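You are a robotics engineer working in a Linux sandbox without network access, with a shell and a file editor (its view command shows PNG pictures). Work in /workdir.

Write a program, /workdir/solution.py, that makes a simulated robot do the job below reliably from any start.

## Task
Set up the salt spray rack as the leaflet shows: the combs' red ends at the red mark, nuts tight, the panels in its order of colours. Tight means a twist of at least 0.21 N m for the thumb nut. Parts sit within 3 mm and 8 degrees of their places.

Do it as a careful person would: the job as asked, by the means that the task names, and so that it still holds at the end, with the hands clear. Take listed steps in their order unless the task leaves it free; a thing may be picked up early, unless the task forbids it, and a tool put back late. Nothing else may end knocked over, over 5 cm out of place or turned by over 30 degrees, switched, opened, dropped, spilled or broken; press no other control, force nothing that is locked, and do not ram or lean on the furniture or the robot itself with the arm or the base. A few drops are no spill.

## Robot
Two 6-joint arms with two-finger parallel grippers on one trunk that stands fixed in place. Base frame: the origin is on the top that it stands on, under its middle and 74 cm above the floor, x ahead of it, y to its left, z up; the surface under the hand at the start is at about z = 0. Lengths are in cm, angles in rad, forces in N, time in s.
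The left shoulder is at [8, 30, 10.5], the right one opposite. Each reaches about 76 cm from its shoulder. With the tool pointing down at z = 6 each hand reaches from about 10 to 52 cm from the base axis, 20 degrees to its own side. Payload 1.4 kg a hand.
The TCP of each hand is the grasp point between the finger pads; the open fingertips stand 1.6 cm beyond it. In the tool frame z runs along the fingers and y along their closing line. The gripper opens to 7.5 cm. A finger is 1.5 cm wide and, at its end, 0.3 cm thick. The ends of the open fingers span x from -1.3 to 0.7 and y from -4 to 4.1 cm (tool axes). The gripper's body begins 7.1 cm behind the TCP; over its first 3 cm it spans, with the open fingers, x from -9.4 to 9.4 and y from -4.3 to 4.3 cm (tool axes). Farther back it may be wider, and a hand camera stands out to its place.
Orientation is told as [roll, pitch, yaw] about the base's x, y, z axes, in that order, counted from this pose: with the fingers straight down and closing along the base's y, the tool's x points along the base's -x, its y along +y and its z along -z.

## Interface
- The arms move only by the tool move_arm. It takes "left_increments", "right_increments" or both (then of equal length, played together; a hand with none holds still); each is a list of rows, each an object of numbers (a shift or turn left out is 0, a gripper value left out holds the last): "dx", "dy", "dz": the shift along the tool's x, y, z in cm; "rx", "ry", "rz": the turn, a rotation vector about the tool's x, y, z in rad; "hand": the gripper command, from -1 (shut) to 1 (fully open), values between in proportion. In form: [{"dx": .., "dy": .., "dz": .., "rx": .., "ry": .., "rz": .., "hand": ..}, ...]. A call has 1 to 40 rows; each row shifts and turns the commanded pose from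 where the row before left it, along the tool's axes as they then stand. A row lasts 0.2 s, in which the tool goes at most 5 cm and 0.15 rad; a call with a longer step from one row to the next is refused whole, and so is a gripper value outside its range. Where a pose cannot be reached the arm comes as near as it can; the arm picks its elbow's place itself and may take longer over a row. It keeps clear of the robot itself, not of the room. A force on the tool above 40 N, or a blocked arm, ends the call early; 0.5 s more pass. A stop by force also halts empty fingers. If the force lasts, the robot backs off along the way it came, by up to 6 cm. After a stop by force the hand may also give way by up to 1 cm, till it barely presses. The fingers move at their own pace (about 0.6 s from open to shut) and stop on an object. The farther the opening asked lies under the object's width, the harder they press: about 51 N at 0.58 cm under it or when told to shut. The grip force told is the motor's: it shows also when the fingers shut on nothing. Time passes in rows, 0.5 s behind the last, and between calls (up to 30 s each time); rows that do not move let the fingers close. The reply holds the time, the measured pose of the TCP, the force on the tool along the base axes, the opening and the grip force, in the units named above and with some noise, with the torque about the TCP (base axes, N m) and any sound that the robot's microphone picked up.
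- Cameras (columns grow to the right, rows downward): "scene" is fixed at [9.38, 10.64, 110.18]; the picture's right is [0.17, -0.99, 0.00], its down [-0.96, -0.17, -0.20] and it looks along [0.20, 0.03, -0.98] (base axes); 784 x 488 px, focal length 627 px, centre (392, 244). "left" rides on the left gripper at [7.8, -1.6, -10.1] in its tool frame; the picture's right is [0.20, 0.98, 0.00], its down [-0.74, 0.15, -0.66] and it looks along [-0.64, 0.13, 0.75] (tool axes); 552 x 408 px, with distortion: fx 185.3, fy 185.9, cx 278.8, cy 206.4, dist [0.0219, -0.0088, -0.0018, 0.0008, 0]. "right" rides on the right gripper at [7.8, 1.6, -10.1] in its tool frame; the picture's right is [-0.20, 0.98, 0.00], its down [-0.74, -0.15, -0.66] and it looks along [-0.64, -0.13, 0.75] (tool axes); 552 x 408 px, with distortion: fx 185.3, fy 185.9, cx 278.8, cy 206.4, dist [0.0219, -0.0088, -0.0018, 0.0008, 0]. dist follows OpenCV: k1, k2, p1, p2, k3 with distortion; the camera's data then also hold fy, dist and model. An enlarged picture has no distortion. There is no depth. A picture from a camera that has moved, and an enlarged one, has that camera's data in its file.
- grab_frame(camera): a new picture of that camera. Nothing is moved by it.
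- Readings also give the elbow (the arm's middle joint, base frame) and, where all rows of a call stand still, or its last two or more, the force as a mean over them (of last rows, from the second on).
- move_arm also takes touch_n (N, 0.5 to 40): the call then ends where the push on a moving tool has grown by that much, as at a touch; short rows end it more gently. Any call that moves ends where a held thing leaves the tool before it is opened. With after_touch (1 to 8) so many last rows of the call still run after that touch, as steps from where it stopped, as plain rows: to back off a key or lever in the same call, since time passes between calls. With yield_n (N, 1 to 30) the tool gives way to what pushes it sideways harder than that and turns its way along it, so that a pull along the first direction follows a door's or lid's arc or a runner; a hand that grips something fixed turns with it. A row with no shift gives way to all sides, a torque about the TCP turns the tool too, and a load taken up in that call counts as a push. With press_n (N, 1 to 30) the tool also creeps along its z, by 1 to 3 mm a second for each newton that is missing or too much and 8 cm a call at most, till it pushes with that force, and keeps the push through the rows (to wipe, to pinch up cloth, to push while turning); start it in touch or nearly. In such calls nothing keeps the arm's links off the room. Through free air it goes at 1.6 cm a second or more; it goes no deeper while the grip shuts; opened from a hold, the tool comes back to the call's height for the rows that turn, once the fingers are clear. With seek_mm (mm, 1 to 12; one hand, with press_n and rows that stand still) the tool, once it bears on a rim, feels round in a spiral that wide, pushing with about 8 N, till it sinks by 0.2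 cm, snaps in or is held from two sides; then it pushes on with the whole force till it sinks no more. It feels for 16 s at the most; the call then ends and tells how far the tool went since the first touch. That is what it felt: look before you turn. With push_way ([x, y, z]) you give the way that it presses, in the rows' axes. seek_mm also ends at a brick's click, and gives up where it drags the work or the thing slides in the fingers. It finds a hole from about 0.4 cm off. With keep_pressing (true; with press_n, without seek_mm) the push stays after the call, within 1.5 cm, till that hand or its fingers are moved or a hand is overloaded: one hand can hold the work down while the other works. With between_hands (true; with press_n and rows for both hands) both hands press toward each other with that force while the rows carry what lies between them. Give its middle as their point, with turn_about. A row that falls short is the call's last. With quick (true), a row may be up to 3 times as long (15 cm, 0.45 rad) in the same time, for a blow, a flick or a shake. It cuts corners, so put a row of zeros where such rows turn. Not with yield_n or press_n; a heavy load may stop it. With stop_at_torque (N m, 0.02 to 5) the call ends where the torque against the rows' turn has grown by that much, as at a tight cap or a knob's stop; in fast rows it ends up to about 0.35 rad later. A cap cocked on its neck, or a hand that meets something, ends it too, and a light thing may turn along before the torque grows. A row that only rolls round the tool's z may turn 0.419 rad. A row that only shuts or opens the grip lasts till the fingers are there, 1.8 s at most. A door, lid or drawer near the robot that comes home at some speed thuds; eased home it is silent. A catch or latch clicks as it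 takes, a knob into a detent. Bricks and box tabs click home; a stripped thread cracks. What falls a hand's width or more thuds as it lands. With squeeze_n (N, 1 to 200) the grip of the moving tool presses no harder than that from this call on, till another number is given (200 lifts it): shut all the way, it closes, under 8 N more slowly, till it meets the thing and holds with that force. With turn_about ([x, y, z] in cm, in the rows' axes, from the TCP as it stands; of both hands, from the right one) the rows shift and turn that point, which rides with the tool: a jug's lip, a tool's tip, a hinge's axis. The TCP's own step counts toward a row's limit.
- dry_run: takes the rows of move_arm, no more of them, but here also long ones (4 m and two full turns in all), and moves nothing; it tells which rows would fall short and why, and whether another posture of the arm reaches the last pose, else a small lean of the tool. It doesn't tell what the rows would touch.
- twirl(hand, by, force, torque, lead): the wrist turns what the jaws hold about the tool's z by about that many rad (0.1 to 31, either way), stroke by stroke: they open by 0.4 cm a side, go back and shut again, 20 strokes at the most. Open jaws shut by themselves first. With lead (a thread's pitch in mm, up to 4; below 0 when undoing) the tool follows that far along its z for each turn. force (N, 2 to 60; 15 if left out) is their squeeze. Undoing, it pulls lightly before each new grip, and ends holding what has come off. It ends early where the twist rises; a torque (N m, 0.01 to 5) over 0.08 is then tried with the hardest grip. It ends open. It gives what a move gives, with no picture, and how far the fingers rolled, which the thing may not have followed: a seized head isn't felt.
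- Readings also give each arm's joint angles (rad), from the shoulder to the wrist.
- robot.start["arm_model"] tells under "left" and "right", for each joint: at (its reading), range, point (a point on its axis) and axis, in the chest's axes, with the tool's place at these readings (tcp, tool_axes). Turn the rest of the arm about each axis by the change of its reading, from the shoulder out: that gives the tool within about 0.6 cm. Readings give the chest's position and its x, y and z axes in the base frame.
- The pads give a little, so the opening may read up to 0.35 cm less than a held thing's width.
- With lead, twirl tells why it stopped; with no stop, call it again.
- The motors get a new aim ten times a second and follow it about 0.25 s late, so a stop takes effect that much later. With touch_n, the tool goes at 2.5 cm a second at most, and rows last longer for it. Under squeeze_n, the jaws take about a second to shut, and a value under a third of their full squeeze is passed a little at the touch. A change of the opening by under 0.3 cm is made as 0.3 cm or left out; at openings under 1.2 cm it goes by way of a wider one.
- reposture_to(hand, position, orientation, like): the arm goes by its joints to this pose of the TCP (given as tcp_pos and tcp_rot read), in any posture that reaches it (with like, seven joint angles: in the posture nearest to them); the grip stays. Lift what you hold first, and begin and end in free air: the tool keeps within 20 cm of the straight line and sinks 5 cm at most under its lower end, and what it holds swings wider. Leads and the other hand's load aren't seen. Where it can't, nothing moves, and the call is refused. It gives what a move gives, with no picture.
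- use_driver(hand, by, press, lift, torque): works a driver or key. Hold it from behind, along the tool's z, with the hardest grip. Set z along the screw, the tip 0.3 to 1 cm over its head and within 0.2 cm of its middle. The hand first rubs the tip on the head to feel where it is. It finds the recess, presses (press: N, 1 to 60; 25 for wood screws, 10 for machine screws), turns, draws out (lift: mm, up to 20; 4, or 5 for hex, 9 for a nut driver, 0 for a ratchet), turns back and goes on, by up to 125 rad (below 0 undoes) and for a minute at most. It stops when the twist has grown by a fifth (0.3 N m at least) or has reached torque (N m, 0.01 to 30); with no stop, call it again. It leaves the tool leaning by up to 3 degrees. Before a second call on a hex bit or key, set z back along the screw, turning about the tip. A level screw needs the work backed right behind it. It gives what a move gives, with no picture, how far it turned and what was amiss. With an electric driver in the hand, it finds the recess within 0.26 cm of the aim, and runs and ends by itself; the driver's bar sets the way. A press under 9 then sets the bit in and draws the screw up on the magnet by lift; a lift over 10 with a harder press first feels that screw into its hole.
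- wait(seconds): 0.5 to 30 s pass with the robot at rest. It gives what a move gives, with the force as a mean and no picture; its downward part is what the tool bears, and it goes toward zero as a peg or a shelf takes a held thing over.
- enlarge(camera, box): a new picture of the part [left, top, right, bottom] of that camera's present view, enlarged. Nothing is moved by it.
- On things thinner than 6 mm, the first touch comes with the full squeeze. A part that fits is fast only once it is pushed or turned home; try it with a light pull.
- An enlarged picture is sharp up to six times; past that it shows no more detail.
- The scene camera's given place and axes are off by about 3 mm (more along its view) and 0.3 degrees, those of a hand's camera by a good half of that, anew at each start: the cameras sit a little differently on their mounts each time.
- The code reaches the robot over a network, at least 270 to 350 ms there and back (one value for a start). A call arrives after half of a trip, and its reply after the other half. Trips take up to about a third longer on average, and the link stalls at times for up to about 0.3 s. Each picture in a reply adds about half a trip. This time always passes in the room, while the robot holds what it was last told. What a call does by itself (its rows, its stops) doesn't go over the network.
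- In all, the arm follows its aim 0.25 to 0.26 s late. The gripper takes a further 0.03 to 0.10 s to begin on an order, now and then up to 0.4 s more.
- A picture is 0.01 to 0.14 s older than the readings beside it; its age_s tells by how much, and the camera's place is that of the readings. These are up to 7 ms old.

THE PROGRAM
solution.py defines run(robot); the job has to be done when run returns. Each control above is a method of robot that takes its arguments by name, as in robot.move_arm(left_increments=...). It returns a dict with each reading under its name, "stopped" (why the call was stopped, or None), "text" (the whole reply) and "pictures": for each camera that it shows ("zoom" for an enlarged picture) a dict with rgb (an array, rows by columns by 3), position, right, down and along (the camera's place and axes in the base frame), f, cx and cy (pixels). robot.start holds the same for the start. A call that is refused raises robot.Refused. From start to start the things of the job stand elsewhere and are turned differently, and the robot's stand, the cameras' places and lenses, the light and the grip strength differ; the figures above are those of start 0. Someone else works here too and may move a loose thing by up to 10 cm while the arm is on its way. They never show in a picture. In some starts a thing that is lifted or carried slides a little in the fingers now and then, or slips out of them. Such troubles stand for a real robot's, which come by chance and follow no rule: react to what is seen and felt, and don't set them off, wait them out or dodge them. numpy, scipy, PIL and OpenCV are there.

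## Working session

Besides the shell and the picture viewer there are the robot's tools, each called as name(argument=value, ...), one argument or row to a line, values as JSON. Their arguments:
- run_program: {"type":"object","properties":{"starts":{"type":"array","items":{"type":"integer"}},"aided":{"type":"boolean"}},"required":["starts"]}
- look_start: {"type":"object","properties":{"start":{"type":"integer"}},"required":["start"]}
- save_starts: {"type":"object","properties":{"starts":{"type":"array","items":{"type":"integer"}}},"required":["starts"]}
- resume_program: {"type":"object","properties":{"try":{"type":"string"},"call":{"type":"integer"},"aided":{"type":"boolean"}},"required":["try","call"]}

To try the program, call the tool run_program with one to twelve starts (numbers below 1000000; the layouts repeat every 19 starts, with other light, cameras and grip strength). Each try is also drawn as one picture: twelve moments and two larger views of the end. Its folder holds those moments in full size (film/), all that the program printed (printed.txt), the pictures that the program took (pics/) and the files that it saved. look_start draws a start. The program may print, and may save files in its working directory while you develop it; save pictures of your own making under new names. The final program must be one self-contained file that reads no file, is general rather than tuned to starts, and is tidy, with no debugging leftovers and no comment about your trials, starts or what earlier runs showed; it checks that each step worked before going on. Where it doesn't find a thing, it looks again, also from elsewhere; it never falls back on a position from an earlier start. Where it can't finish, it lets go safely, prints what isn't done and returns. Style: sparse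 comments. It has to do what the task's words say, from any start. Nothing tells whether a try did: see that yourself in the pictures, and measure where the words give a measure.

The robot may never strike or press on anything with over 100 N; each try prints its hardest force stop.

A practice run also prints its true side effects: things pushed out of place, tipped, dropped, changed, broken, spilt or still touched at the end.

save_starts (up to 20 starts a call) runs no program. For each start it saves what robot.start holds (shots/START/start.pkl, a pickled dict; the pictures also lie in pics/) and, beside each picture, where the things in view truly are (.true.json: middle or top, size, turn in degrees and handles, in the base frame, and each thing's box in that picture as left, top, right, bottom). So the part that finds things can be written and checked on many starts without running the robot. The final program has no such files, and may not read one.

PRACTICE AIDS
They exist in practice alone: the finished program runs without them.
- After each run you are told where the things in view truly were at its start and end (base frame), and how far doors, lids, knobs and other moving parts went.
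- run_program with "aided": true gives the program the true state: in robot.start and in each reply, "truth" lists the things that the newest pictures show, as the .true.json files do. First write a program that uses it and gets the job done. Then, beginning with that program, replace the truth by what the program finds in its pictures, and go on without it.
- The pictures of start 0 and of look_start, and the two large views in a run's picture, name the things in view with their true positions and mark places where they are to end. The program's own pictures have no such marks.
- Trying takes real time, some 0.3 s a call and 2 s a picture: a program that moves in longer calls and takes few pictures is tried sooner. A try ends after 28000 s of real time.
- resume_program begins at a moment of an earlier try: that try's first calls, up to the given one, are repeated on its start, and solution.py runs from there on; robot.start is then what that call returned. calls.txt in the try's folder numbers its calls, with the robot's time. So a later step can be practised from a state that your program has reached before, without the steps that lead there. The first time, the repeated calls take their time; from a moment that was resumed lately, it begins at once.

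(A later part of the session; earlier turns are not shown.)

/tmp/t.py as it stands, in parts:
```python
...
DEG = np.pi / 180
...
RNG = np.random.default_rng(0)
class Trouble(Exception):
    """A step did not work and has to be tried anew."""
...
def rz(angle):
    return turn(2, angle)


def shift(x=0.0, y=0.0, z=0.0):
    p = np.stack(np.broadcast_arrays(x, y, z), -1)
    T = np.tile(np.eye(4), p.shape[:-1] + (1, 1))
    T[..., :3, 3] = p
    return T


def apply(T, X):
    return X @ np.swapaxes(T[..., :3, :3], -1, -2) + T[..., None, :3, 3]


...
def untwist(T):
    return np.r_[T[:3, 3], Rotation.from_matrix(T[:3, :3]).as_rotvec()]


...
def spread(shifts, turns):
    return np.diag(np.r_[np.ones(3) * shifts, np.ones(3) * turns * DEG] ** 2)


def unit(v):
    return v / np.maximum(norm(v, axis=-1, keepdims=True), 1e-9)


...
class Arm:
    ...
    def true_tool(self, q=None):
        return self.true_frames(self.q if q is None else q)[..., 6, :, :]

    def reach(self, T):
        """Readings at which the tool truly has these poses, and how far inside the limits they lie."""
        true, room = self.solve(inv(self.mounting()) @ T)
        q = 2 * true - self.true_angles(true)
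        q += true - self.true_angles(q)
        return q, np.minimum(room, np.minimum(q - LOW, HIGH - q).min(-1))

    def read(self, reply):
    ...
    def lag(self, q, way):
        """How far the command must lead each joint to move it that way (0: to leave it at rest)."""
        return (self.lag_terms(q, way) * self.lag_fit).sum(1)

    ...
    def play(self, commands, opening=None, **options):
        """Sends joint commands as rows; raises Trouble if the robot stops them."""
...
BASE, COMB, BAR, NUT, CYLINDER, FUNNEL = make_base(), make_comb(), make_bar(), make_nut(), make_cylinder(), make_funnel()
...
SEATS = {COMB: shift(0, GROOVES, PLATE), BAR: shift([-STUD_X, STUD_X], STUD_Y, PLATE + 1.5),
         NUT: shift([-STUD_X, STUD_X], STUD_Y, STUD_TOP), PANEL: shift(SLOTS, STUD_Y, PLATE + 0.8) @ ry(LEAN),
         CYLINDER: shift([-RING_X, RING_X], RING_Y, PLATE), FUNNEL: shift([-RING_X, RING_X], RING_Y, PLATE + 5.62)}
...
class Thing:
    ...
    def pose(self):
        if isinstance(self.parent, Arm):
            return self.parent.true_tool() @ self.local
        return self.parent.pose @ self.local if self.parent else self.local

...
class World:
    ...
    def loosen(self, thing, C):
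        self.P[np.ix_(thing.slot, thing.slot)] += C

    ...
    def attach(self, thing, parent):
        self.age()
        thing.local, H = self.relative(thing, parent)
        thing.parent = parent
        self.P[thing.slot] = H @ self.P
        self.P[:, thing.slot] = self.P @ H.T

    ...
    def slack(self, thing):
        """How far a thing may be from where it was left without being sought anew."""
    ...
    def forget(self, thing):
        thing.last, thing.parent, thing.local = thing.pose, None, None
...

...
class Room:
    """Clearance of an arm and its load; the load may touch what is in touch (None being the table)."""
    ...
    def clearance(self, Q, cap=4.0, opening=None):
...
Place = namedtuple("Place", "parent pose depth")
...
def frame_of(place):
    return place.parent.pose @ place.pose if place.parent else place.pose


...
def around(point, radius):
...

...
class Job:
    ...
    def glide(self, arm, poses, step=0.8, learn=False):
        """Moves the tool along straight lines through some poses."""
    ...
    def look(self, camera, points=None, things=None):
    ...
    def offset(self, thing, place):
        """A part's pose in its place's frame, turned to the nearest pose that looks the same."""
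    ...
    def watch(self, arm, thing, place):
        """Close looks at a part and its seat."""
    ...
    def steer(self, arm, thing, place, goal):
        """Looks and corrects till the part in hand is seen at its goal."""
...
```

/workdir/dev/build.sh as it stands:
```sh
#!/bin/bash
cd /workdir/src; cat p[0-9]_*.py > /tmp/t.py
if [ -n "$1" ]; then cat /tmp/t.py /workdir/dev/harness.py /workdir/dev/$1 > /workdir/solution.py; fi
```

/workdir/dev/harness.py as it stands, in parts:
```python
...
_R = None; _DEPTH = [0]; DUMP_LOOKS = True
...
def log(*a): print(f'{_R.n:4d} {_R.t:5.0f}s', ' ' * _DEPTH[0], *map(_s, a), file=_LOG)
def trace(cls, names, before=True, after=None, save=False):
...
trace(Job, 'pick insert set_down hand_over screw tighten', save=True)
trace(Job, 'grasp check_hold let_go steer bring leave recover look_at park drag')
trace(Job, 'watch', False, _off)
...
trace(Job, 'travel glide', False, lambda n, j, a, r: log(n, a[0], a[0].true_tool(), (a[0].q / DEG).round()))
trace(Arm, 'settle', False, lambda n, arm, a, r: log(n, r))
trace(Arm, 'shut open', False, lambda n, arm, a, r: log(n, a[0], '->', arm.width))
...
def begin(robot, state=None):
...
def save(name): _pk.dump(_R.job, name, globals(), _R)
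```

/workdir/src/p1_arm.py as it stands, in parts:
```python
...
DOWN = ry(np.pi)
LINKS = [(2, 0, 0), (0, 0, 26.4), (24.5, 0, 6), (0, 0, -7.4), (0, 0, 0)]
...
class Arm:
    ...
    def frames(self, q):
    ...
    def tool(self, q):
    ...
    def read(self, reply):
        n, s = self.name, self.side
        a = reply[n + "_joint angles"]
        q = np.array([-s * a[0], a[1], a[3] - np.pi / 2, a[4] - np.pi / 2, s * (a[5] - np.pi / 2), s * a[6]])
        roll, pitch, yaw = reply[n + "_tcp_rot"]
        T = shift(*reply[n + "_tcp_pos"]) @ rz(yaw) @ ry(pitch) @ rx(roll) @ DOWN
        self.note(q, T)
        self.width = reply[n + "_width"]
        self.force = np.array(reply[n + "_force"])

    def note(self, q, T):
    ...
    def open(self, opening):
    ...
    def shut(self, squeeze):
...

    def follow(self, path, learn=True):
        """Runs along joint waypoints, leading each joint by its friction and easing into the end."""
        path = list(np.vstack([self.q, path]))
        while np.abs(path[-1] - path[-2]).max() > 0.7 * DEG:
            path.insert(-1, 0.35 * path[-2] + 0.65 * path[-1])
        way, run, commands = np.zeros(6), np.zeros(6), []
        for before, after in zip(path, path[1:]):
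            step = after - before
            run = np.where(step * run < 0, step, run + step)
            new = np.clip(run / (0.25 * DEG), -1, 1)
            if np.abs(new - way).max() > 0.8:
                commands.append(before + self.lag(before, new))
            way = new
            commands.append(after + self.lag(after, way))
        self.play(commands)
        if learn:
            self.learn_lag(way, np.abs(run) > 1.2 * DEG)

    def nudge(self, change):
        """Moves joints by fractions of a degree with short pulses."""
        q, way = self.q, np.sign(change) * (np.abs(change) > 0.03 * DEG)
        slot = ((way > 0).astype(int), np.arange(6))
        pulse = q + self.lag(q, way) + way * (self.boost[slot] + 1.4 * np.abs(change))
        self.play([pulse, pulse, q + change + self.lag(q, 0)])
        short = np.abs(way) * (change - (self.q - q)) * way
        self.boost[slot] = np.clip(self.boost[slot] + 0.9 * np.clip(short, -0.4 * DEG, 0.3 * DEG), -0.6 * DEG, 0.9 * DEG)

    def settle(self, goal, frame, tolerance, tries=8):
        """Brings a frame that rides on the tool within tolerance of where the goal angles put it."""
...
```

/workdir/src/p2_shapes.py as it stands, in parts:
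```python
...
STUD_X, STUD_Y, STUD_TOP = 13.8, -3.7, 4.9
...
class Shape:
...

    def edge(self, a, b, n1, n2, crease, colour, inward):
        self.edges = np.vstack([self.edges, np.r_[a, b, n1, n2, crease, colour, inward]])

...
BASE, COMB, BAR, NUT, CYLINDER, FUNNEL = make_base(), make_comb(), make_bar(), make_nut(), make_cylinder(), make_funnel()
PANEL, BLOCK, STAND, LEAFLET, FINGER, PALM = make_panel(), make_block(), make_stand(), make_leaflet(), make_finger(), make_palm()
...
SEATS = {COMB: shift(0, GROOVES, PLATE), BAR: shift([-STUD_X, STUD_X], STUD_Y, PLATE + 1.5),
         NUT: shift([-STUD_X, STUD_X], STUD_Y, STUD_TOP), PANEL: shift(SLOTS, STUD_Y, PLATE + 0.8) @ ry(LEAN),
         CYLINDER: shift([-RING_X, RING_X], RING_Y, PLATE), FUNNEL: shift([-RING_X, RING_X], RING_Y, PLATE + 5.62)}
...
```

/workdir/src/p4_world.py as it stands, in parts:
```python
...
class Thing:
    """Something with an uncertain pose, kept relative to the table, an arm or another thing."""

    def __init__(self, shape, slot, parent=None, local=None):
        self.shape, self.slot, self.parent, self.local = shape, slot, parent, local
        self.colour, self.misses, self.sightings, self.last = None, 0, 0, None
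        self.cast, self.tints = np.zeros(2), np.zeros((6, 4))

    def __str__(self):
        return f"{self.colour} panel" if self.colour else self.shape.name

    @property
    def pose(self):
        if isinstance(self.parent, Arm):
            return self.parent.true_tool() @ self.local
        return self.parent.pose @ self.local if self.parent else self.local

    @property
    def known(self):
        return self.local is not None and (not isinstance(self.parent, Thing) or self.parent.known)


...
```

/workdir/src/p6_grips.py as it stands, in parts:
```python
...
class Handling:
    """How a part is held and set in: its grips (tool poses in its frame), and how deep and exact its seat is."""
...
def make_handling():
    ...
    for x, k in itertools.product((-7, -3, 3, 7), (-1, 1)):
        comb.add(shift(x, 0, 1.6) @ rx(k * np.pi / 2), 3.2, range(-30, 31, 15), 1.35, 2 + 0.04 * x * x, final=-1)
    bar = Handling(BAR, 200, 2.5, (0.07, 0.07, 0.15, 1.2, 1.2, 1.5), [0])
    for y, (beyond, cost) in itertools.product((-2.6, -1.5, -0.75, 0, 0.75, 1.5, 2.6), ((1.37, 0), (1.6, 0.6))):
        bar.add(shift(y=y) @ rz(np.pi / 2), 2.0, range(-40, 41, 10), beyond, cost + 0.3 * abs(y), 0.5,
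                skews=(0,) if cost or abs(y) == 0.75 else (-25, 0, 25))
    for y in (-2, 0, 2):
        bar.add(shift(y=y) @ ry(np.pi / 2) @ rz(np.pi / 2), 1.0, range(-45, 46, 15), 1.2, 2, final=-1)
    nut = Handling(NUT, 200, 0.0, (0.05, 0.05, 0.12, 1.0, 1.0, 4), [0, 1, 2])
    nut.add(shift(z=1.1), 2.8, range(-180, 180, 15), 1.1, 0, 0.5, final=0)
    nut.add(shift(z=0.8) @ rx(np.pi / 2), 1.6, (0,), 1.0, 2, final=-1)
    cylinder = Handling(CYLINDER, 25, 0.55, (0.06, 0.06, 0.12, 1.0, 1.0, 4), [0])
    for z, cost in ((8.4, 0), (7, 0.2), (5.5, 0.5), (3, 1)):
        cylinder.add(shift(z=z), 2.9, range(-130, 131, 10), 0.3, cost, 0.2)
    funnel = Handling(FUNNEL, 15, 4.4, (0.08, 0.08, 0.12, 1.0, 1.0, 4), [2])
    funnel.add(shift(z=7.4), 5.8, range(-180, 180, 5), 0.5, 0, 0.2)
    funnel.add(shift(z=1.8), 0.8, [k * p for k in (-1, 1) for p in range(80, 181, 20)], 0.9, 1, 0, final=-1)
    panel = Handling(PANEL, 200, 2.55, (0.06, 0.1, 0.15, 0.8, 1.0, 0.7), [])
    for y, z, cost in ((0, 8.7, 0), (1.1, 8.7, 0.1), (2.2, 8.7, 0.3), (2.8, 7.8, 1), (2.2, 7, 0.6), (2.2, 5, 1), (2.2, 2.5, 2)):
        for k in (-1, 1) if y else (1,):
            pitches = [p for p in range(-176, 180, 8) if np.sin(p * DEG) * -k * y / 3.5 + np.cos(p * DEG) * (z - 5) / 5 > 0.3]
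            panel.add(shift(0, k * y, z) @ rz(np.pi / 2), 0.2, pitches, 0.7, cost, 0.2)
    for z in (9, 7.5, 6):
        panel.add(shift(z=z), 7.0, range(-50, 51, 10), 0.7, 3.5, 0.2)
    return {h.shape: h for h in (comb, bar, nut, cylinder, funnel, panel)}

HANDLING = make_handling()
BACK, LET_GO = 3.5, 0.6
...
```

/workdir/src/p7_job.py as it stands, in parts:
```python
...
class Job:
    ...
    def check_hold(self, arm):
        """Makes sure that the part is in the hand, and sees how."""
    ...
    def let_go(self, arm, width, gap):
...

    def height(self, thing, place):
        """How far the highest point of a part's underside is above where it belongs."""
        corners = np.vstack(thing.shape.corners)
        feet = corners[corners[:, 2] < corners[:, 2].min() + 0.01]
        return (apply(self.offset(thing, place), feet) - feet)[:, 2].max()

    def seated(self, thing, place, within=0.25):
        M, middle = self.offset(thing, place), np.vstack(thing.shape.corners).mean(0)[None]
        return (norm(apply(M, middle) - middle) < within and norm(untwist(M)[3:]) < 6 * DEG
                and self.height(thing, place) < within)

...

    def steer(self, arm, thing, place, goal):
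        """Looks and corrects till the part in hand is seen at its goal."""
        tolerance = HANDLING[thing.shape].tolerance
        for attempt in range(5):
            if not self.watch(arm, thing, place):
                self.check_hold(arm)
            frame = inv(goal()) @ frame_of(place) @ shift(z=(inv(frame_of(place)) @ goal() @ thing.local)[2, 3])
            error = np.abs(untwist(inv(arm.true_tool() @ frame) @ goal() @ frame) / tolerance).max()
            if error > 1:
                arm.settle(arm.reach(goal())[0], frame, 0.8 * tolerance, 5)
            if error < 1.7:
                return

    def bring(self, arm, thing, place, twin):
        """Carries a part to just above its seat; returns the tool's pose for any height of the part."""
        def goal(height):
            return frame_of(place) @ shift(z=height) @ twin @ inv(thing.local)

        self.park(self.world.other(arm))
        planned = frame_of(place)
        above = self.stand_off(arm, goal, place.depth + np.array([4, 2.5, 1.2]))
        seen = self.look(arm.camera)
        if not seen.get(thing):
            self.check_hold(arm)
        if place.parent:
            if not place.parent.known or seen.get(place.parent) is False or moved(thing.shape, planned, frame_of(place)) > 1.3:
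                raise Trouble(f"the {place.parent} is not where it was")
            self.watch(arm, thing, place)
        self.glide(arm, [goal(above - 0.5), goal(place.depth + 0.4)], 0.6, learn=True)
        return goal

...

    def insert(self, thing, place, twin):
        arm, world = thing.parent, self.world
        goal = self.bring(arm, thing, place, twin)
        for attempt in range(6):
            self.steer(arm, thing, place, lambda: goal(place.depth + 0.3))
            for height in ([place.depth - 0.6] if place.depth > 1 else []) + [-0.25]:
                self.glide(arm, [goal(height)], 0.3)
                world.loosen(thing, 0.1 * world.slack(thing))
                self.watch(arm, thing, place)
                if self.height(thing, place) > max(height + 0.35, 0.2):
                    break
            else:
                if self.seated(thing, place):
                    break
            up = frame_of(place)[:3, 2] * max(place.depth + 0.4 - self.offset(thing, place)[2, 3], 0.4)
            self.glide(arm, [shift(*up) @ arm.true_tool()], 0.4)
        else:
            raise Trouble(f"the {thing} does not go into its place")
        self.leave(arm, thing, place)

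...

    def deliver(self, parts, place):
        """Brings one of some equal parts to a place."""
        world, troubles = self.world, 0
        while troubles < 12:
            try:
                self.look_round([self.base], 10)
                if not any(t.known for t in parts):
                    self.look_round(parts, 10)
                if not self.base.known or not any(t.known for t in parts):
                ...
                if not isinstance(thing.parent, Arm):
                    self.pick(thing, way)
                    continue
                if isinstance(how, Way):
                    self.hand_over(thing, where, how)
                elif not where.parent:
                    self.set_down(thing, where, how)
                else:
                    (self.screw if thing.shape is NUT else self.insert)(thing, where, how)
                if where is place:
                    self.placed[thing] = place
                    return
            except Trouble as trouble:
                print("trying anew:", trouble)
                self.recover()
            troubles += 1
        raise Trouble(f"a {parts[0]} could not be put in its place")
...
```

```bash
cd /workdir; tail -22 runs/016_start13/log.txt | cut -c1-200; ls runs/016_start13/st | grep job; tail -3 runs/016_start13/calls.txt; cat dev/pk.py
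```

```text
 242   338s     glide right [ 23.64 -57.83   3.68] [-59.  25.   3. -27.   2. -14.]
 243   338s     look right zoom {nut9:True}
 244   341s     glide right [ 23.76 -57.84   2.21] [-59.  27.   5. -30.   2. -14.]
 245   342s     settle 0.19
 246   344s     shut 200 -> 2.61
 247   346s    glide right [ 23.79 -57.81   5.02] [-59.  25.   1. -24.   2. -14.]
 247   346s    check_hold right
 248   346s   plan nut9 [0.39 way(0.0 right f12 t0 o0.0) [place(base [-13.8  -3.7   4.9]) [0. 0. 0.]]]
 248   346s   screw* nut9 place(base [-13.8  -3.7   4.9]) [0. 0. 0.]
 248   346s    bring right nut9 place(base [-13.8  -3.7   4.9]) [0. 0. 0.]
 248   346s     park left
 249   355s     travel right [27.69 -6.31 11.17] [ 50.  14.   1. -16.   6.  58.]
 250   355s     look right  {base1:True block2:True comb7:True comb8:True nut9:True bar12:True}
 251   355s     look right zoom {base1:True comb7:True comb8:True bar12:True nut9:True}
 251   355s      = watch True [0.11 0.19 4.08] [-0.08 -0.04 -0.  ] sd [0.04 0.03 0.05] [0.49 0.32 1.01]
 252   360s     glide right [27.63 -6.21  7.59] [ 51.  15.   8. -25.   6.  58.]
 252   360s    steer right nut9 place(base [-13.8  -3.7   4.9]) .
 253   360s     look right zoom {base1:True comb7:True comb8:True bar12:True nut9:True}
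 253   360s      = watch True [-0.33  0.07  0.37] [ 0.48  0.33 -0.  ] sd [0.03 0.02 0.04] [0.42 0.26 1.01]
 258   368s     settle 1.56
 259   368s     look right zoom {base1:True comb7:True comb8:True bar12:True nut9:True}
 259   368s      = watch True [-0.01  0.01  0.28] [-0.13 -0.14 -0.  ] sd [0.03 0.02 0.04] [0.36 0.23 1.01]
job0.pkl
job124.pkl
job135.pkl
job19.pkl
job191.pkl
job201.pkl
job214.pkl
job225.pkl
job237.pkl
job248.pkl
job259.pkl
job29.pkl
257 366.4 s move_arm
258 367.9 s move_arm
259 368.2 s enlarge
import pickle,io
def registry(ns):
    R={k:v for k,v in ns.items() if isinstance(v,(type,ns['Shape'])) and (not isinstance(v,type) or k in('Arm','Thing','World','Lens','Job','Place','Way','Picture','Shape','Cover'))}
    return R
def dump(obj,f,ns,robot=None):
    R={id(v):k for k,v in registry(ns).items()}
    if robot is not None: R[id(robot)]='robot'
    class P(pickle.Pickler):
        def persistent_id(s,o): return R.get(id(o))
        def reducer_override(s,o):
            if isinstance(o,tuple) and hasattr(o,'_fields'): return type(o),tuple(o)
            return NotImplemented
    with open(f,'wb') as h: P(h,protocol=4).dump(obj)
def load(f,ns,robot=None):
    R=registry(ns); R['robot']=robot
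    class U(pickle.Unpickler):
        def persistent_load(s,k): return R[k]
    return U(open(f,'rb')).load()
```

```bash
cd /workdir/dev; cat > e16.py <<'E'
def brief(r): return ' | '.join(l for l in r['text'].split('\n') if not l.startswith(('right_joint','right_elbow','left', 'chest')))
def tr(name): return [(t['centre'], t['yaw'], t['tilt']) for t in _R.truth if name in t['name']]
def run(robot):
    job = begin(robot, '/workdir/runs/016_start13/st/job259.pkl')
    arm = [a for a in job.arms if a.held][0]; nut = arm.held
    place = Place(job.base, SEATS[NUT][0], 0)
    job.glide(arm, [shift(z=-0.7) @ arm.true_tool()], 0.2); job.watch(arm, nut, place); save(f'st/job{_R.n}.pkl')
    print(tr('nut'), tr('bar'), tr('base'))
    for by in (3, 6):
        r = _R.twirl(hand=arm.name, by=by, lead=1.25, torque=0.3); arm.read(r); print(brief(r)); log(arm.true_tool(), (arm.q / DEG).round())
        job.look(arm.camera, around(frame_of(place)[:3, 3], 4), [job.base])
        print(tr('nut'))
E
./build.sh e16.py
```

```text
(no output)
```

resume_program(
  try="016_start13",
  call=259,
  aided=true,
)

```text
start 13: the program ran to its end; ended at 397 s after 6 calls; force stops 0; side effects: none; picture: runs/021_start13/film.png
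truly, at the start (base frame, cm): rack base middle [32.1, -20.1, 2.5], turned -88.0 degrees; slotted comb middle [43.9, -1.8, 1.6], turned -88.0 degrees; clamp bar middle [39.0, -44.4, 0.5], turned 99.0 degrees; slotted comb middle [46.2, -35.5, 1.6], turned -88.0 degrees; clamp bar middle [18.6, -25.9, 0.5], turned -178.0 degrees; silver test panel middle [20.0, 10.6, 5.6], turned -108.0 degrees; red test panel middle [23.7, 22.0, 5.6], turned -108.0 degrees; gold test panel middle [17.6, 2.9, 5.6], turned -108.0 degrees; blue test panel middle [22.5, 18.2, 5.6], turned -108.0 degrees; black test panel middle [18.9, 7.1, 5.6], turned -108.0 degrees; green test panel middle [21.3, 14.4, 5.6], turned -108.0 degrees; fog cylinder middle [45.3, -62.9, 5.0], turned 73.0 degrees; fog funnel middle [28.5, -47.6, 3.9], turned 165.0 degrees; fog cylinder middle [17.4, -67.9, 5.0], turned 136.0 degrees; fog funnel middle [16.2, -52.4, 3.9], turned -94.0 degrees; thumb nut middle [9.8, -52.6, 0.8], turned 91.0 degrees
truly, at the end (base frame, cm): rack base middle [32.1, -20.1, 2.5], turned -88.0 degrees; slotted comb middle [26.2, -20.3, 3.0], turned -88.0 degrees; clamp bar middle [28.8, -33.9, 2.9], turned 92.0 degrees; slotted comb middle [30.6, -20.1, 3.0], turned -88.0 degrees; clamp bar middle [27.9, -6.3, 2.9], turned 93.0 degrees; silver test panel middle [20.0, 10.6, 5.6], turned -108.0 degrees; red test panel middle [23.7, 22.0, 5.6], turned -108.0 degrees; gold test panel middle [17.6, 2.9, 5.6], turned -108.0 degrees; blue test panel middle [22.5, 18.2, 5.6], turned -108.0 degrees; black test panel middle [18.9, 7.1, 5.6], turned -108.0 degrees; green test panel middle [21.3, 14.4, 5.6], turned -108.0 degrees; fog cylinder middle [45.3, -62.9, 5.0], turned 73.0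 degrees; fog funnel middle [28.5, -47.6, 3.9], turned 165.0 degrees; fog cylinder middle [17.4, -67.9, 5.0], turned 136.0 degrees; fog funnel middle [16.2, -52.4, 3.9], turned -94.0 degrees; thumb nut middle [9.8, -52.6, 0.8], turned 91.0 degrees
[([9.8, -52.6, 0.8], 91.0, 0)] [([28.8, -33.9, 2.9], 92.0, 0), ([27.9, -6.3, 2.9], 93.0, 0)] [([32.1, -20.1, 2.5], -88.0, 0)]
t: 393.6 | right_tcp_pos: [27.38, -6.78, 7.08] | right_tcp_rot: [-0.049, 0.087, -1.056] | right_force: [0.2, 0.0, 1.6] | right_mean force: [1.15, 0.67, 1.32] | right_ft_torque: [-0.02, 0.04, -0.03] | right_width: 0.0 | right_grip_force: 0.0 | fingers rolled: 2.793 | strokes: 2 | stopped: the grip shut on nothing
[([9.8, -52.6, 0.8], 91.0, 0)]
t: 396.6 | right_tcp_pos: [27.37, -6.78, 7.07] | right_tcp_rot: [-0.049, 0.087, -1.056] | right_force: [0.8, 1.0, 2.0] | right_mean force: [0.94, 0.51, 1.29] | right_ft_torque: [-0.04, 0.03, -0.03] | right_width: 0.0 | right_grip_force: 0.2 | fingers rolled: 0.0 | strokes: 0 | stopped: the jaws are shut, and hold nothing
[([9.8, -52.6, 0.8], 91.0, 0)]
```

```bash
cd /workdir/dev; cat ../runs/021_start13/log.txt | cut -c1-200; export OMP_NUM_THREADS=1; ls ../runs/021_start13/st ../runs/021_start13/film; python lk.py 021_start13 261r 261 263r 265r
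```

```text
 260   370s  glide right [27.75 -6.21  7.  ] [ 50.  16.   9. -26.   6.  58.]
 261   370s  look right zoom {base1:True comb7:True comb8:True bar12:True nut9:True}
 261   370s   = watch True [-0.24  0.19 -0.06] [0.36 0.27 0.  ] sd [0.03 0.02 0.03] [0.33 0.21 1.  ]
 262   394s  STOPPED twirl the grip shut on nothing
 262   394s  [27.41 -6.64  6.76] [ 37.  10.  17. -25.   5. -97.]
 263   394s  look right zoom {base1:True}
 264   397s  STOPPED twirl the jaws are shut, and hold nothing
 264   397s  [27.42 -6.44  6.84] [ 37.  11.  17. -25.   5. -97.]
 265   397s  look right zoom {base1:True}
../runs/021_start13/film:
00_0s.png
01_27s.png
02_46s.png
03_71s.png
04_93s.png
05_111s.png
06_139s.png
07_164s.png
08_212s.png
09_263s.png
10_313s.png
11_397s.png

../runs/021_start13/st:
job261.pkl
look261.pkl
look263.pkl
look265.pkl
```

View /workdir/view/s.png

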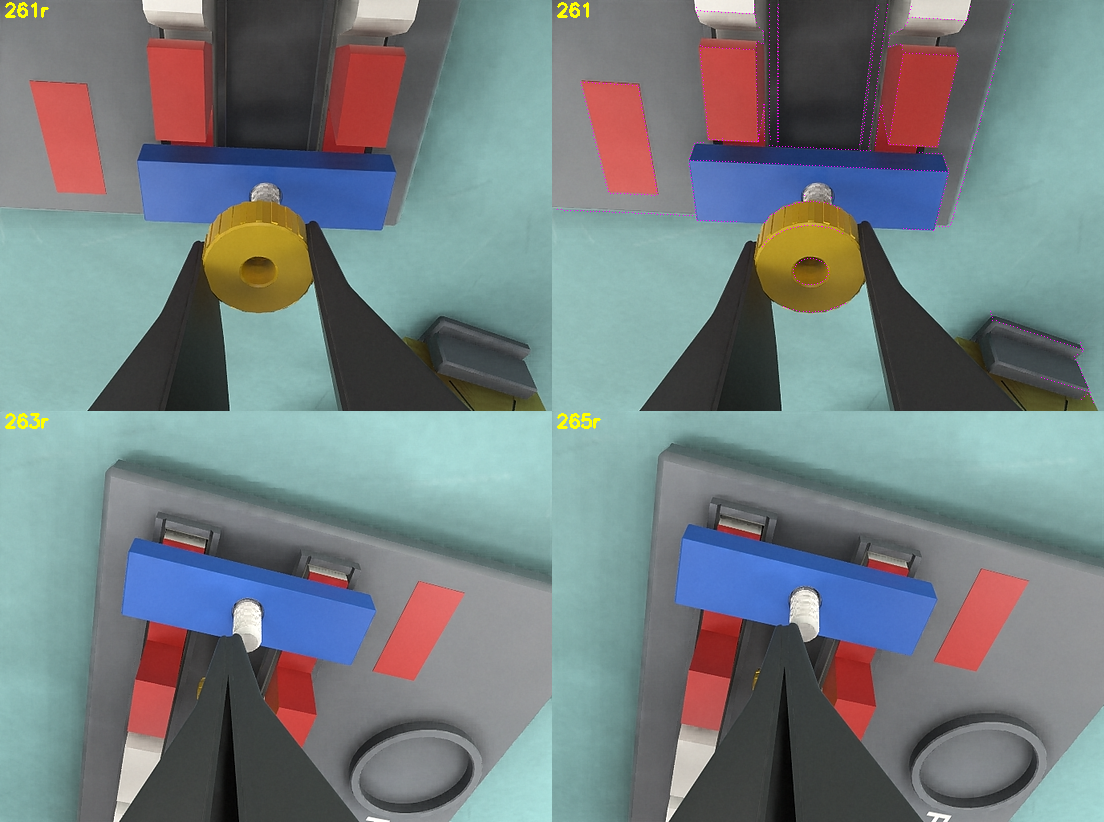

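```bash
cd /workdir/dev; cat > e17.py <<'E'
def brief(r): return ' | '.join(l for l in r['text'].split('\n') if not l.startswith(('right_joint','right_elbow','left', 'chest')))
def run(robot):
    job = begin(robot, '/workdir/runs/016_start13/st/job259.pkl')
    arm = [a for a in job.arms if a.held][0]; nut = arm.held
    place = Place(job.base, SEATS[NUT][0], 0)
    twin = inv(job.offset(nut, place)) @ inv(frame_of(place)) @ nut.pose
    def goal(h, a=0): return frame_of(place) @ shift(z=h) @ rz(-a) @ twin @ inv(nut.local)
    def rate():
        return -((arm.true_tool(arm.q + [0, 1e-4, 0, 0, 0, 0]) - arm.true_tool()) @ nut.local)[2, 3] * 1e4
    def off(): 
        d = untwist(job.offset(nut, place)); return f'{d[:3]} {d[3:]/DEG} lead {(arm.command - arm.q - arm.lag(arm.q, 0)) / DEG} F {arm.force}'
    def hover(): return arm.true_tool(arm.reach(goal(0))[0] - [0, 0.35 / rate(), 0, 0, 0, 0])
    job.steer(arm, nut, place, hover)
    print('hover', off())
    q = arm.q.copy()
    for d in (0.2, 0.4, 0.6, 0.8, 1.0):
        way = np.array([0, 1, 0, 0, 0, 0]); g = q + way * d / rate()
        arm.play([g + arm.lag(g, way)] * 2); print(d, off())
    job.watch(arm, nut, place); print('seen', off()); save(f'st/job{_R.n}.pkl')
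    for a in (0.5, 1.2, 2.0, 2.7):
        job.glide(arm, [goal(-0.6, a)], 0.8); print(a, off())
        job.watch(arm, nut, place); print('seen', off())
    save(f'st/job{_R.n}.pkl')
    job.glide(arm, [goal(0.8, a)], 0.3); print('pull', off())
    job.watch(arm, nut, place); print('seen', off())
E
./build.sh e17.py
```

```text
(no output)
```

resume_program(
  try="016_start13",
  call=259,
)

```text
start 13: the program ran to its end; ended at 397 s after 17 calls; force stops 0; side effects: fog nut1 is still touched; picture: runs/022_start13/film.png
truly, at the start (base frame, cm): rack base middle [32.1, -20.1, 2.5], turned -88.0 degrees; slotted comb middle [43.9, -1.8, 1.6], turned -88.0 degrees; clamp bar middle [39.0, -44.4, 0.5], turned 99.0 degrees; slotted comb middle [46.2, -35.5, 1.6], turned -88.0 degrees; clamp bar middle [18.6, -25.9, 0.5], turned -178.0 degrees; silver test panel middle [20.0, 10.6, 5.6], turned -108.0 degrees; red test panel middle [23.7, 22.0, 5.6], turned -108.0 degrees; gold test panel middle [17.6, 2.9, 5.6], turned -108.0 degrees; blue test panel middle [22.5, 18.2, 5.6], turned -108.0 degrees; black test panel middle [18.9, 7.1, 5.6], turned -108.0 degrees; green test panel middle [21.3, 14.4, 5.6], turned -108.0 degrees; fog cylinder middle [45.3, -62.9, 5.0], turned 73.0 degrees; fog funnel middle [28.5, -47.6, 3.9], turned 165.0 degrees; fog cylinder middle [17.4, -67.9, 5.0], turned 136.0 degrees; fog funnel middle [16.2, -52.4, 3.9], turned -94.0 degrees; thumb nut middle [9.8, -52.6, 0.8], turned 91.0 degrees
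truly, at the end (base frame, cm): rack base middle [32.2, -20.0, 2.7], turned -88.0 degrees; slotted comb middle [26.3, -20.3, 3.2], turned -88.0 degrees; clamp bar middle [28.9, -33.9, 2.9], turned 91.0 degrees; slotted comb middle [30.7, -20.0, 3.2], turned -88.0 degrees; clamp bar middle [28.1, -6.3, 3.3], turned 92.0 degrees; silver test panel middle [20.0, 10.6, 5.6], turned -108.0 degrees; red test panel middle [23.7, 22.0, 5.6], turned -108.0 degrees; gold test panel middle [17.6, 2.9, 5.6], turned -108.0 degrees; blue test panel middle [22.5, 18.2, 5.6], turned -108.0 degrees; black test panel middle [18.9, 7.1, 5.6], turned -108.0 degrees; green test panel middle [21.3, 14.4, 5.6], turned -108.0 degrees; fog cylinder middle [45.3, -62.9, 5.0], turned 73.0 degrees; fog funnel middle [28.5, -47.6, 3.9], turned 165.0 degrees; fog cylinder middle [17.4, -67.9, 5.0], turned 136.0 degrees; fog funnel middle [16.2, -52.4, 3.9], turned -94.0 degrees; thumb nut middle [9.8, -52.6, 0.8], turned 91.0 degrees
hover [-0.03  0.02  0.29] [-0.04 -0.12  0.  ] lead [ 0.04 -0.11  0.16 -0.03 -0.05  0.09] F [-0.6 -3.2 -1. ]
0.2 [ 0.07 -0.09 -0.04] [-0.5  -0.71 -0.  ] lead [-0.06  0.89 -0.08 -0.1   0.04  0.05] F [-3.6 -6.  -1.7]
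0.4 [ 0.09 -0.09 -0.17] [-0.74 -0.99  0.  ] lead [-0.03  0.89  0.06 -0.24  0.04  0.02] F [-5.1 -6.3 -0.3]
0.6 [ 0.14 -0.11 -0.42] [-0.94 -1.5   0.  ] lead [-0.11  0.77  0.09 -0.28  0.22  0.05] F [-4.2 -5.4 -0.6]
0.8 [ 0.18 -0.09 -0.48] [-1.1  -1.52  0.  ] lead [ 0.02  1.03  0.11 -0.29  0.12  0.04] F [-2.5 -4.  -0.8]
1.0 [ 0.17 -0.07 -0.78] [-1.22 -1.99 -0.  ] lead [-0.1   0.82  0.13 -0.16  0.32  0.02] F [-3.5 -5.1 -1.2]
seen [ 0.11  0.04 -0.73] [-1.02 -1.92  0.  ] lead [-0.05  0.76  0.25 -0.06  0.33 -0.01] F [-3.5 -5.1 -1.2]
0.5 [ 0.19  0.09 -0.35] [ 0.4  -0.75  0.  ] lead [-0.61 -0.71  0.67 -1.64  0.21 -0.94] F [ 0.3  1.2 -0.3]
seen [ 0.07  0.   -0.33] [ 0.6 -0.8  0. ] lead [-0.55 -0.73  0.76 -1.59  0.23 -0.89] F [ 0.3  1.2 -0.3]
1.2 [ 0.09 -0.12 -0.83] [-0.37 -0.42 -0.  ] lead [-0.56 -0.71  0.97 -0.93 -0.55 -1.  ] F [3.  3.9 3.2]
seen [ 0.02 -0.04 -0.82] [-0.23 -0.42 -0.  ] lead [-0.53 -0.71  1.04 -0.9  -0.5  -1.03] F [3.  3.9 3.2]
2.0 [ 0.04 -0.13 -0.85] [-0.84 -0.35  0.  ] lead [-0.46 -1.86  1.41  0.43 -0.88 -1.37] F [ 5.6  5.5 -1.1]
seen [-0.02 -0.05 -0.83] [-0.75 -0.14 -0.  ] lead [-0.42 -1.88  1.43  0.43 -0.86 -1.3 ] F [ 5.6  5.5 -1.1]
2.7 [-0.01 -0.06 -0.83] [-0.63 -0.15 -0.  ] lead [-0.4  -1.64  1.26  0.68 -0.86 -0.91] F [6.6 5.4 1.3]
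seen [-0.26 -0.05 -0.71] [-0.6   0.25 -0.  ] lead [-0.42 -1.65  1.26  0.65 -0.91 -0.83] F [6.6 5.4 1.3]
pull [-0.21  0.1  -0.3 ] [-0.34 -0.03  0.  ] lead [-0.31 -2.2  -2.23  2.83 -0.78  1.08] F [ -4.3  -1.7 -12.4]
seen [-0.29 -0.02 -0.41] [-0.6   0.18 -0.  ] lead [-0.31 -2.15 -2.18  2.8  -0.81  1.08] F [ -4.3  -1.7 -12.4]
```

```bash
cd /workdir/dev; ls ../runs/022_start13/st; cat > e18.py <<'E'
def brief(r): return ' | '.join(l for l in r['text'].split('\n') if not l.startswith(('right_joint','right_elbow','left', 'chest')))
def run(robot):
    job = begin(robot, '/workdir/runs/022_start13/st/job266.pkl')
    arm = [a for a in job.arms if a.held][0]; nut = arm.held
    place = Place(job.base, SEATS[NUT][0], 0)
    job.world.attach(nut, job.base); arm.held = None
    for by in (5, 20, 20, 20):
        r = _R.twirl(hand=arm.name, by=by, lead=1.25, torque=0.3); arm.read(r); print(brief(r)); print((inv(frame_of(place)) @ arm.true_tool())[:3, 3], (arm.q / DEG).round())
        job.world.loosen(nut, spread([0.03, 0.03, 0.3], 0.5)); job.watch(arm, nut, place)
        if r['stopped']: break
E
./build.sh e18.py
```

```text
job266.pkl
job274.pkl
look260.pkl
look266.pkl
look268.pkl
look270.pkl
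look272.pkl
look274.pkl
look276.pkl
```

resume_program(
  try="022_start13",
  call=266,
)

```text
start 13: the program ran to its end; ended at 442 s after 2 calls; force stops 0; side effects: fog bar1 is still touched; fog nut1 is still touched; picture: runs/023_start13/film.png
truly, at the start (base frame, cm): rack base middle [32.1, -20.1, 2.5], turned -88.0 degrees; slotted comb middle [43.9, -1.8, 1.6], turned -88.0 degrees; clamp bar middle [39.0, -44.4, 0.5], turned 99.0 degrees; slotted comb middle [46.2, -35.5, 1.6], turned -88.0 degrees; clamp bar middle [18.6, -25.9, 0.5], turned -178.0 degrees; silver test panel middle [20.0, 10.6, 5.6], turned -108.0 degrees; red test panel middle [23.7, 22.0, 5.6], turned -108.0 degrees; gold test panel middle [17.6, 2.9, 5.6], turned -108.0 degrees; blue test panel middle [22.5, 18.2, 5.6], turned -108.0 degrees; black test panel middle [18.9, 7.1, 5.6], turned -108.0 degrees; green test panel middle [21.3, 14.4, 5.6], turned -108.0 degrees; fog cylinder middle [45.3, -62.9, 5.0], turned 73.0 degrees; fog funnel middle [28.5, -47.6, 3.9], turned 165.0 degrees; fog cylinder middle [17.4, -67.9, 5.0], turned 136.0 degrees; fog funnel middle [16.2, -52.4, 3.9], turned -94.0 degrees; thumb nut middle [9.8, -52.6, 0.8], turned 91.0 degrees
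truly, at the end (base frame, cm): rack base middle [32.1, -20.1, 2.5], turned -88.0 degrees; slotted comb middle [26.2, -20.3, 3.0], turned -88.0 degrees; clamp bar middle [28.9, -33.9, 2.9], turned 92.0 degrees; slotted comb middle [30.6, -20.1, 3.0], turned -88.0 degrees; clamp bar middle [27.9, -6.3, 3.3], turned 96.0 degrees; silver test panel middle [20.0, 10.6, 5.6], turned -108.0 degrees; red test panel middle [23.7, 22.0, 5.6], turned -108.0 degrees; gold test panel middle [17.6, 2.9, 5.6], turned -108.0 degrees; blue test panel middle [22.5, 18.2, 5.6], turned -108.0 degrees; black test panel middle [18.9, 7.1, 5.6], turned -108.0 degrees; green test panel middle [21.3, 14.4, 5.6], turned -108.0 degrees; fog cylinder middle [45.3, -62.9, 5.0], turned 73.0 degrees; fog funnel middle [28.5, -47.6, 3.9], turned 165.0 degrees; fog cylinder middle [17.4, -67.9, 5.0], turned 136.0 degrees; fog funnel middle [16.2, -52.4, 3.9], turned -94.0 degrees; thumb nut middle [9.8, -52.6, 0.8], turned 91.0 degrees
t: 441.2 | right_tcp_pos: [26.73, -6.98, 5.76] | right_tcp_rot: [-0.133, 0.071, -1.391] | right_force: [4.3, 2.6, 4.7] | right_mean force: [4.01, 1.68, 4.81] | right_ft_torque: [0.02, 0.09, 0.05] | right_width: 4.8 | right_grip_force: 12.1 | fingers rolled: 2.81 | strokes: 3 | stopped: the grip shut on nothing
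[ 0.61 -0.84  0.42] [  37.   10.   21.  -25.    7. -116.]
```

```bash
cd /workdir/dev; cat ../runs/023_start13/log.txt | cut -c1-200
```

```text
 267   441s  STOPPED twirl the grip shut on nothing
 268   441s  look right zoom {base1:True comb7:True comb8:True nut9:True bar12:False}
 268   441s   = watch True [ 0.02  0.02 -1.03] [-0.97 -1.15 -0.  ] sd [0.04 0.03 0.07] [0.5  0.44 1.13]
```

```bash
cd /workdir/dev; export OMP_NUM_THREADS=1; python lk.py 023_start13 268r 268; python - <<'E'
import cv2,numpy as np
a=cv2.imread('/workdir/view/s.png'); b=cv2.imread('/workdir/runs/023_start13/film.png'); print(b.shape)
h=b.shape[0]; b=b[int(h*0.55):]; b=cv2.resize(b,None,fx=a.shape[1]/b.shape[1],fy=a.shape[1]/b.shape[1])
cv2.imwrite('/workdir/view/s.png',np.vstack([a,b[:,:a.shape[1]]]))
E
```

```text
(1000, 1280, 3)
```

View /workdir/view/s.png

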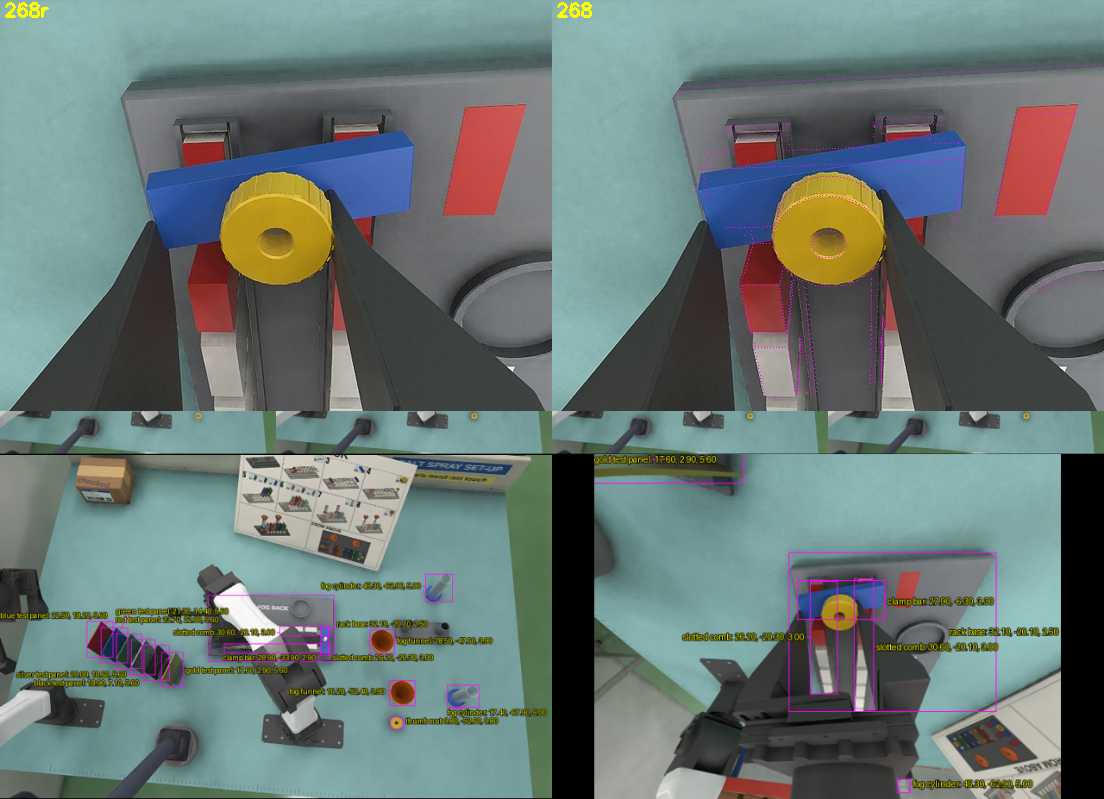

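```bash
cd /workdir/src; python - <<'E'
s=open('p1_arm.py').read()
s=s.replace('''    def nudge(self, change):''','''    def relax(self):
        self.play([self.q + self.lag(self.q, 0)])

    def lowering(self, q, points, depth):
        """A turn of the shoulder alone that lowers some points of the tool; one joint cannot stray sideways."""
        levers = apply(inv(self.frames(q)[0]) @ self.tool(q), points)[:, 0] - LINKS[0][0]
        return np.eye(6)[1] * depth / max(levers.min(), 0.6 * levers.mean())

    def nudge(self, change):''')
s=s.replace('''    def follow(self, path, learn=True):''','''    def follow(self, path, learn=True, **options):''')
s=s.replace('''        self.play(commands)
        if learn''','''        self.play(commands, **options)
        if learn''')
s=s.replace('''        self.force = np.array(reply[n + "_force"])
''','''        self.force, self.torque = np.array(reply[n + "_force"]), np.array(reply[n + "_ft_torque"])
''')
open('p1_arm.py','w').write(s)

s=open('p2_shapes.py').read()
s=s.replace("NUT: shift([-STUD_X, STUD_X], STUD_Y, STUD_TOP),","NUT: shift([-STUD_X, STUD_X], STUD_Y, STUD_TOP - 0.8),")
s=s.replace('''    def edge(self, a, b''','''    @property
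    def feet(self):
        corners = np.vstack(self.corners)
        return corners[corners[:, 2] < corners[:, 2].min() + 0.01]

    def edge(self, a, b''')
open('p2_shapes.py','w').write(s)

s=open('p6_grips.py').read()
s=s.replace("Handling(NUT, 200, 0.0,","Handling(NUT, 200, 0.8,").replace("Handling(PANEL, 200, 2.55,","Handling(PANEL, 200, 2.45,")
open('p6_grips.py','w').write(s)

s=open('p7_job.py').read()
a=s.index("    def height(self"); b=s.index("    def seated(")
s=s[:a]+'''    def height(self, thing, place):
        """How far the highest point of a part's underside is above where it belongs."""
        return (apply(self.offset(thing, place), thing.shape.feet) - thing.shape.feet)[:, 2].max()

'''+s[b:]
a=s.index("    def steer(self"); b=s.index("    def bring(")
s=s[:a]+'''    def steer(self, arm, thing, place, goal, looks):
        """Corrects the arm, and looks again while that takes much, till the part in hand is at its goal."""
        tolerance = HANDLING[thing.shape].tolerance
        for _ in range(max(looks, 1)):
            if looks and not self.watch(arm, thing, place):
                self.check_hold(arm)
            frame = inv(goal()) @ frame_of(place) @ shift(z=(inv(frame_of(place)) @ goal() @ thing.local)[2, 3])
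            error = np.abs(untwist(inv(arm.true_tool() @ frame) @ goal() @ frame) / tolerance).max()
            arm.settle(arm.reach(goal())[0], frame, 0.8 * tolerance)
            if error < 2.5:
                return

'''+s[b:]
s=s.replace("goal(place.depth + 0.4)], 0.6, learn=True)","goal(place.depth + 0.55)], 0.6, learn=True)")
a=s.index("    def insert(self"); b=s.index("    def deliver(")
s=s[:a]+'''    def enter(self, arm, thing, place, goal):
        """Feels for the seat's mouth, aiming anew by the height of each touch."""
        feet, bias, aim = apply(thing.local, thing.shape.feet), np.zeros(3), np.zeros(3)

        def hover():
            q = arm.reach(shift(*aim) @ goal(place.depth))[0]
            return arm.true_tool(q - arm.lowering(q, feet, 0.3))

        for attempt in range(16):
            self.steer(arm, thing, place, hover, 0 if attempt % 3 else 4)
            start, axes = arm.q, frame_of(place)[:3, :3]
            drop = self.offset(thing, place)[2, 3] - place.depth + 0.75
            arm.follow([start + arm.lowering(start, feet.mean(0)[None], drop)], learn=False)
            short = self.height(thing, place) - place.depth
            if short < -0.33:
                return
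            # The camera judges distance worst, so a touch at the wrong height tells of an error along its view.
            sight = unit(apply(arm.true_tool(), feet).mean(0) - arm.camera.pose[:3, 3])
            bias = 0.5 * (bias + sight * np.clip(short + 0.05, -0.2, 0.2) / min(sight @ axes[:, 2], -0.6))
            aim = bias + axes[:, :2] @ RNG.normal(size=2) * min(0.025 * attempt, 0.12)
            arm.follow([start], learn=False)
        raise Trouble(f"the {thing} does not go into its place")

    def insert(self, thing, place, twin):
        arm, world = thing.parent, self.world
        goal = self.bring(arm, thing, place, twin)
        for _ in range(4):
            self.enter(arm, thing, place, goal)
            across = frame_of(place)[:3, :2] @ np.clip(self.offset(thing, place)[:2, 3], -0.15, 0.15)
            for depth in (0.3, 0.6):
                self.glide(arm, [shift(*across) @ goal(-depth)], 0.3)
                world.loosen(thing, 0.1 * world.slack(thing))
                self.watch(arm, thing, place)
                if self.seated(thing, place):
                    return self.leave(arm, thing, place)
            self.glide(arm, [shift(*frame_of(place)[:3, 2] * (place.depth + 0.5 - self.offset(thing, place)[2, 3])) @ arm.true_tool()], 0.4)
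        raise Trouble(f"the {thing} does not go down in its place")

    def leave(self, arm, thing, place):
        arm.relax()
        self.world.attach(thing, place.parent)
        self.world.loosen(thing, spread(0.06, 1.5 if thing.shape is not COMB else 0.2))
        if thing.shape is NUT:
            arm.held = None
            return self.tighten(thing, arm)
        self.let_go(arm, HANDLING[thing.shape].widths[arm.family], LET_GO)
        if not self.watch(arm, thing, place) and not self.look(arm.camera).get(thing):
            self.world.forget(thing)
            raise Trouble(f"the {thing} is not seen in its place")
        if not self.seated(thing, place, 0.3):
            raise Trouble(f"the {thing} is not well in its place")

    def tighten(self, nut, arm):
        raise SystemExit

'''+s[b:]
s=s.replace("(self.screw if thing.shape is NUT else self.insert)(thing, where, how)","self.insert(thing, where, how)")
open('p7_job.py','w').write(s)
s=open('../dev/harness.py').read()
s=s.replace("trace(Job, 'grasp check_hold let_go steer bring","trace(Job, 'grasp check_hold let_go enter bring")
s=s.replace("trace(Arm, 'settle'","""def _h(n, j, a, r):
    d = untwist(j.offset(a[0], a[1]))
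    if _sys._getframe(2).f_code.co_name == 'enter': log(' touch %.2f' % (r - a[1].depth), d[:3], d[3:] / DEG, 'aim', frame_of(a[1])[:3, :3].T @ _sys._getframe(2).f_locals['aim'])
trace(Job, 'height', False, _h)
trace(Arm, 'settle'""")
open('../dev/harness.py','w').write(s)
E
cd ../dev; cat > e19.py <<'E'
def run(robot):
    job = begin(robot, '/workdir/runs/022_start13/st/job266.pkl')
    arm = [a for a in job.arms if a.held][0]; nut = arm.held; world = job.world
    place = Place(job.base, shift(-STUD_X, STUD_Y, STUD_TOP - 0.8), 0.8)
    world.attach(nut, job.base); arm.held = None
    def grip(a): return frame_of(place) @ shift(z=job.offset(nut, place)[2, 3] + 2.35) @ rz(a) @ DOWN
    A = np.arange(-np.pi, np.pi, 0.05); Q, room = arm.reach(grip(A)); ok = (room > 0.04) & (Room(world, arm, without=nut).clearance(Q, 1.0, 3.8) > 0.1)
    print(''.join('#' if o else '.' for o in ok))
    order = np.argsort(-Q[:, 5]); order = order[ok[order]]; Q = Q[order]; print(Q[[0, -1]] / DEG)
    for stroke in range(22):
        Q = arm.reach(grip(A[order]))[0][::3]
        i = np.abs(Q[:, 5] - arm.q[5]).argmin()
        Qd = arm.reach(shift(z=-0.15) @ grip(A[order]))[0][::3]
        arm.follow(Qd[i + 1:], False)
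        lead = (arm.command - arm.q - arm.lag(arm.q, 0)) / DEG; tq = arm.torque.copy()
        e1 = (inv(frame_of(place)) @ arm.true_tool())[:3, 3]
        arm.relax(); arm.open(3.8)
        arm.follow(Q[::-1][1:], False); e2 = (inv(frame_of(place)) @ arm.true_tool())[:3, 3]
        if stroke % 2 == 0: world.loosen(nut, spread([0.01, 0.01, 0.15], 0.2)); job.watch(arm, nut, place)
        arm.settle(arm.reach(grip(A[order[0]]))[0], shift(z=1.2), np.array([0.15, 0.15, 0.12, 0.03, 0.03, 0.1]), 3)
        arm.shut(12)
        print(stroke, _R.n, 'lead', lead, 'tq', tq, 'end', e1, 'back', e2, 'w', arm.width, 'h %.2f' % job.offset(nut, place)[2, 3])
        save(f'st/job{_R.n}.pkl')
        if lead[5] < -2.2: break
E
./build.sh e19.py
```

```text
(no output)
```

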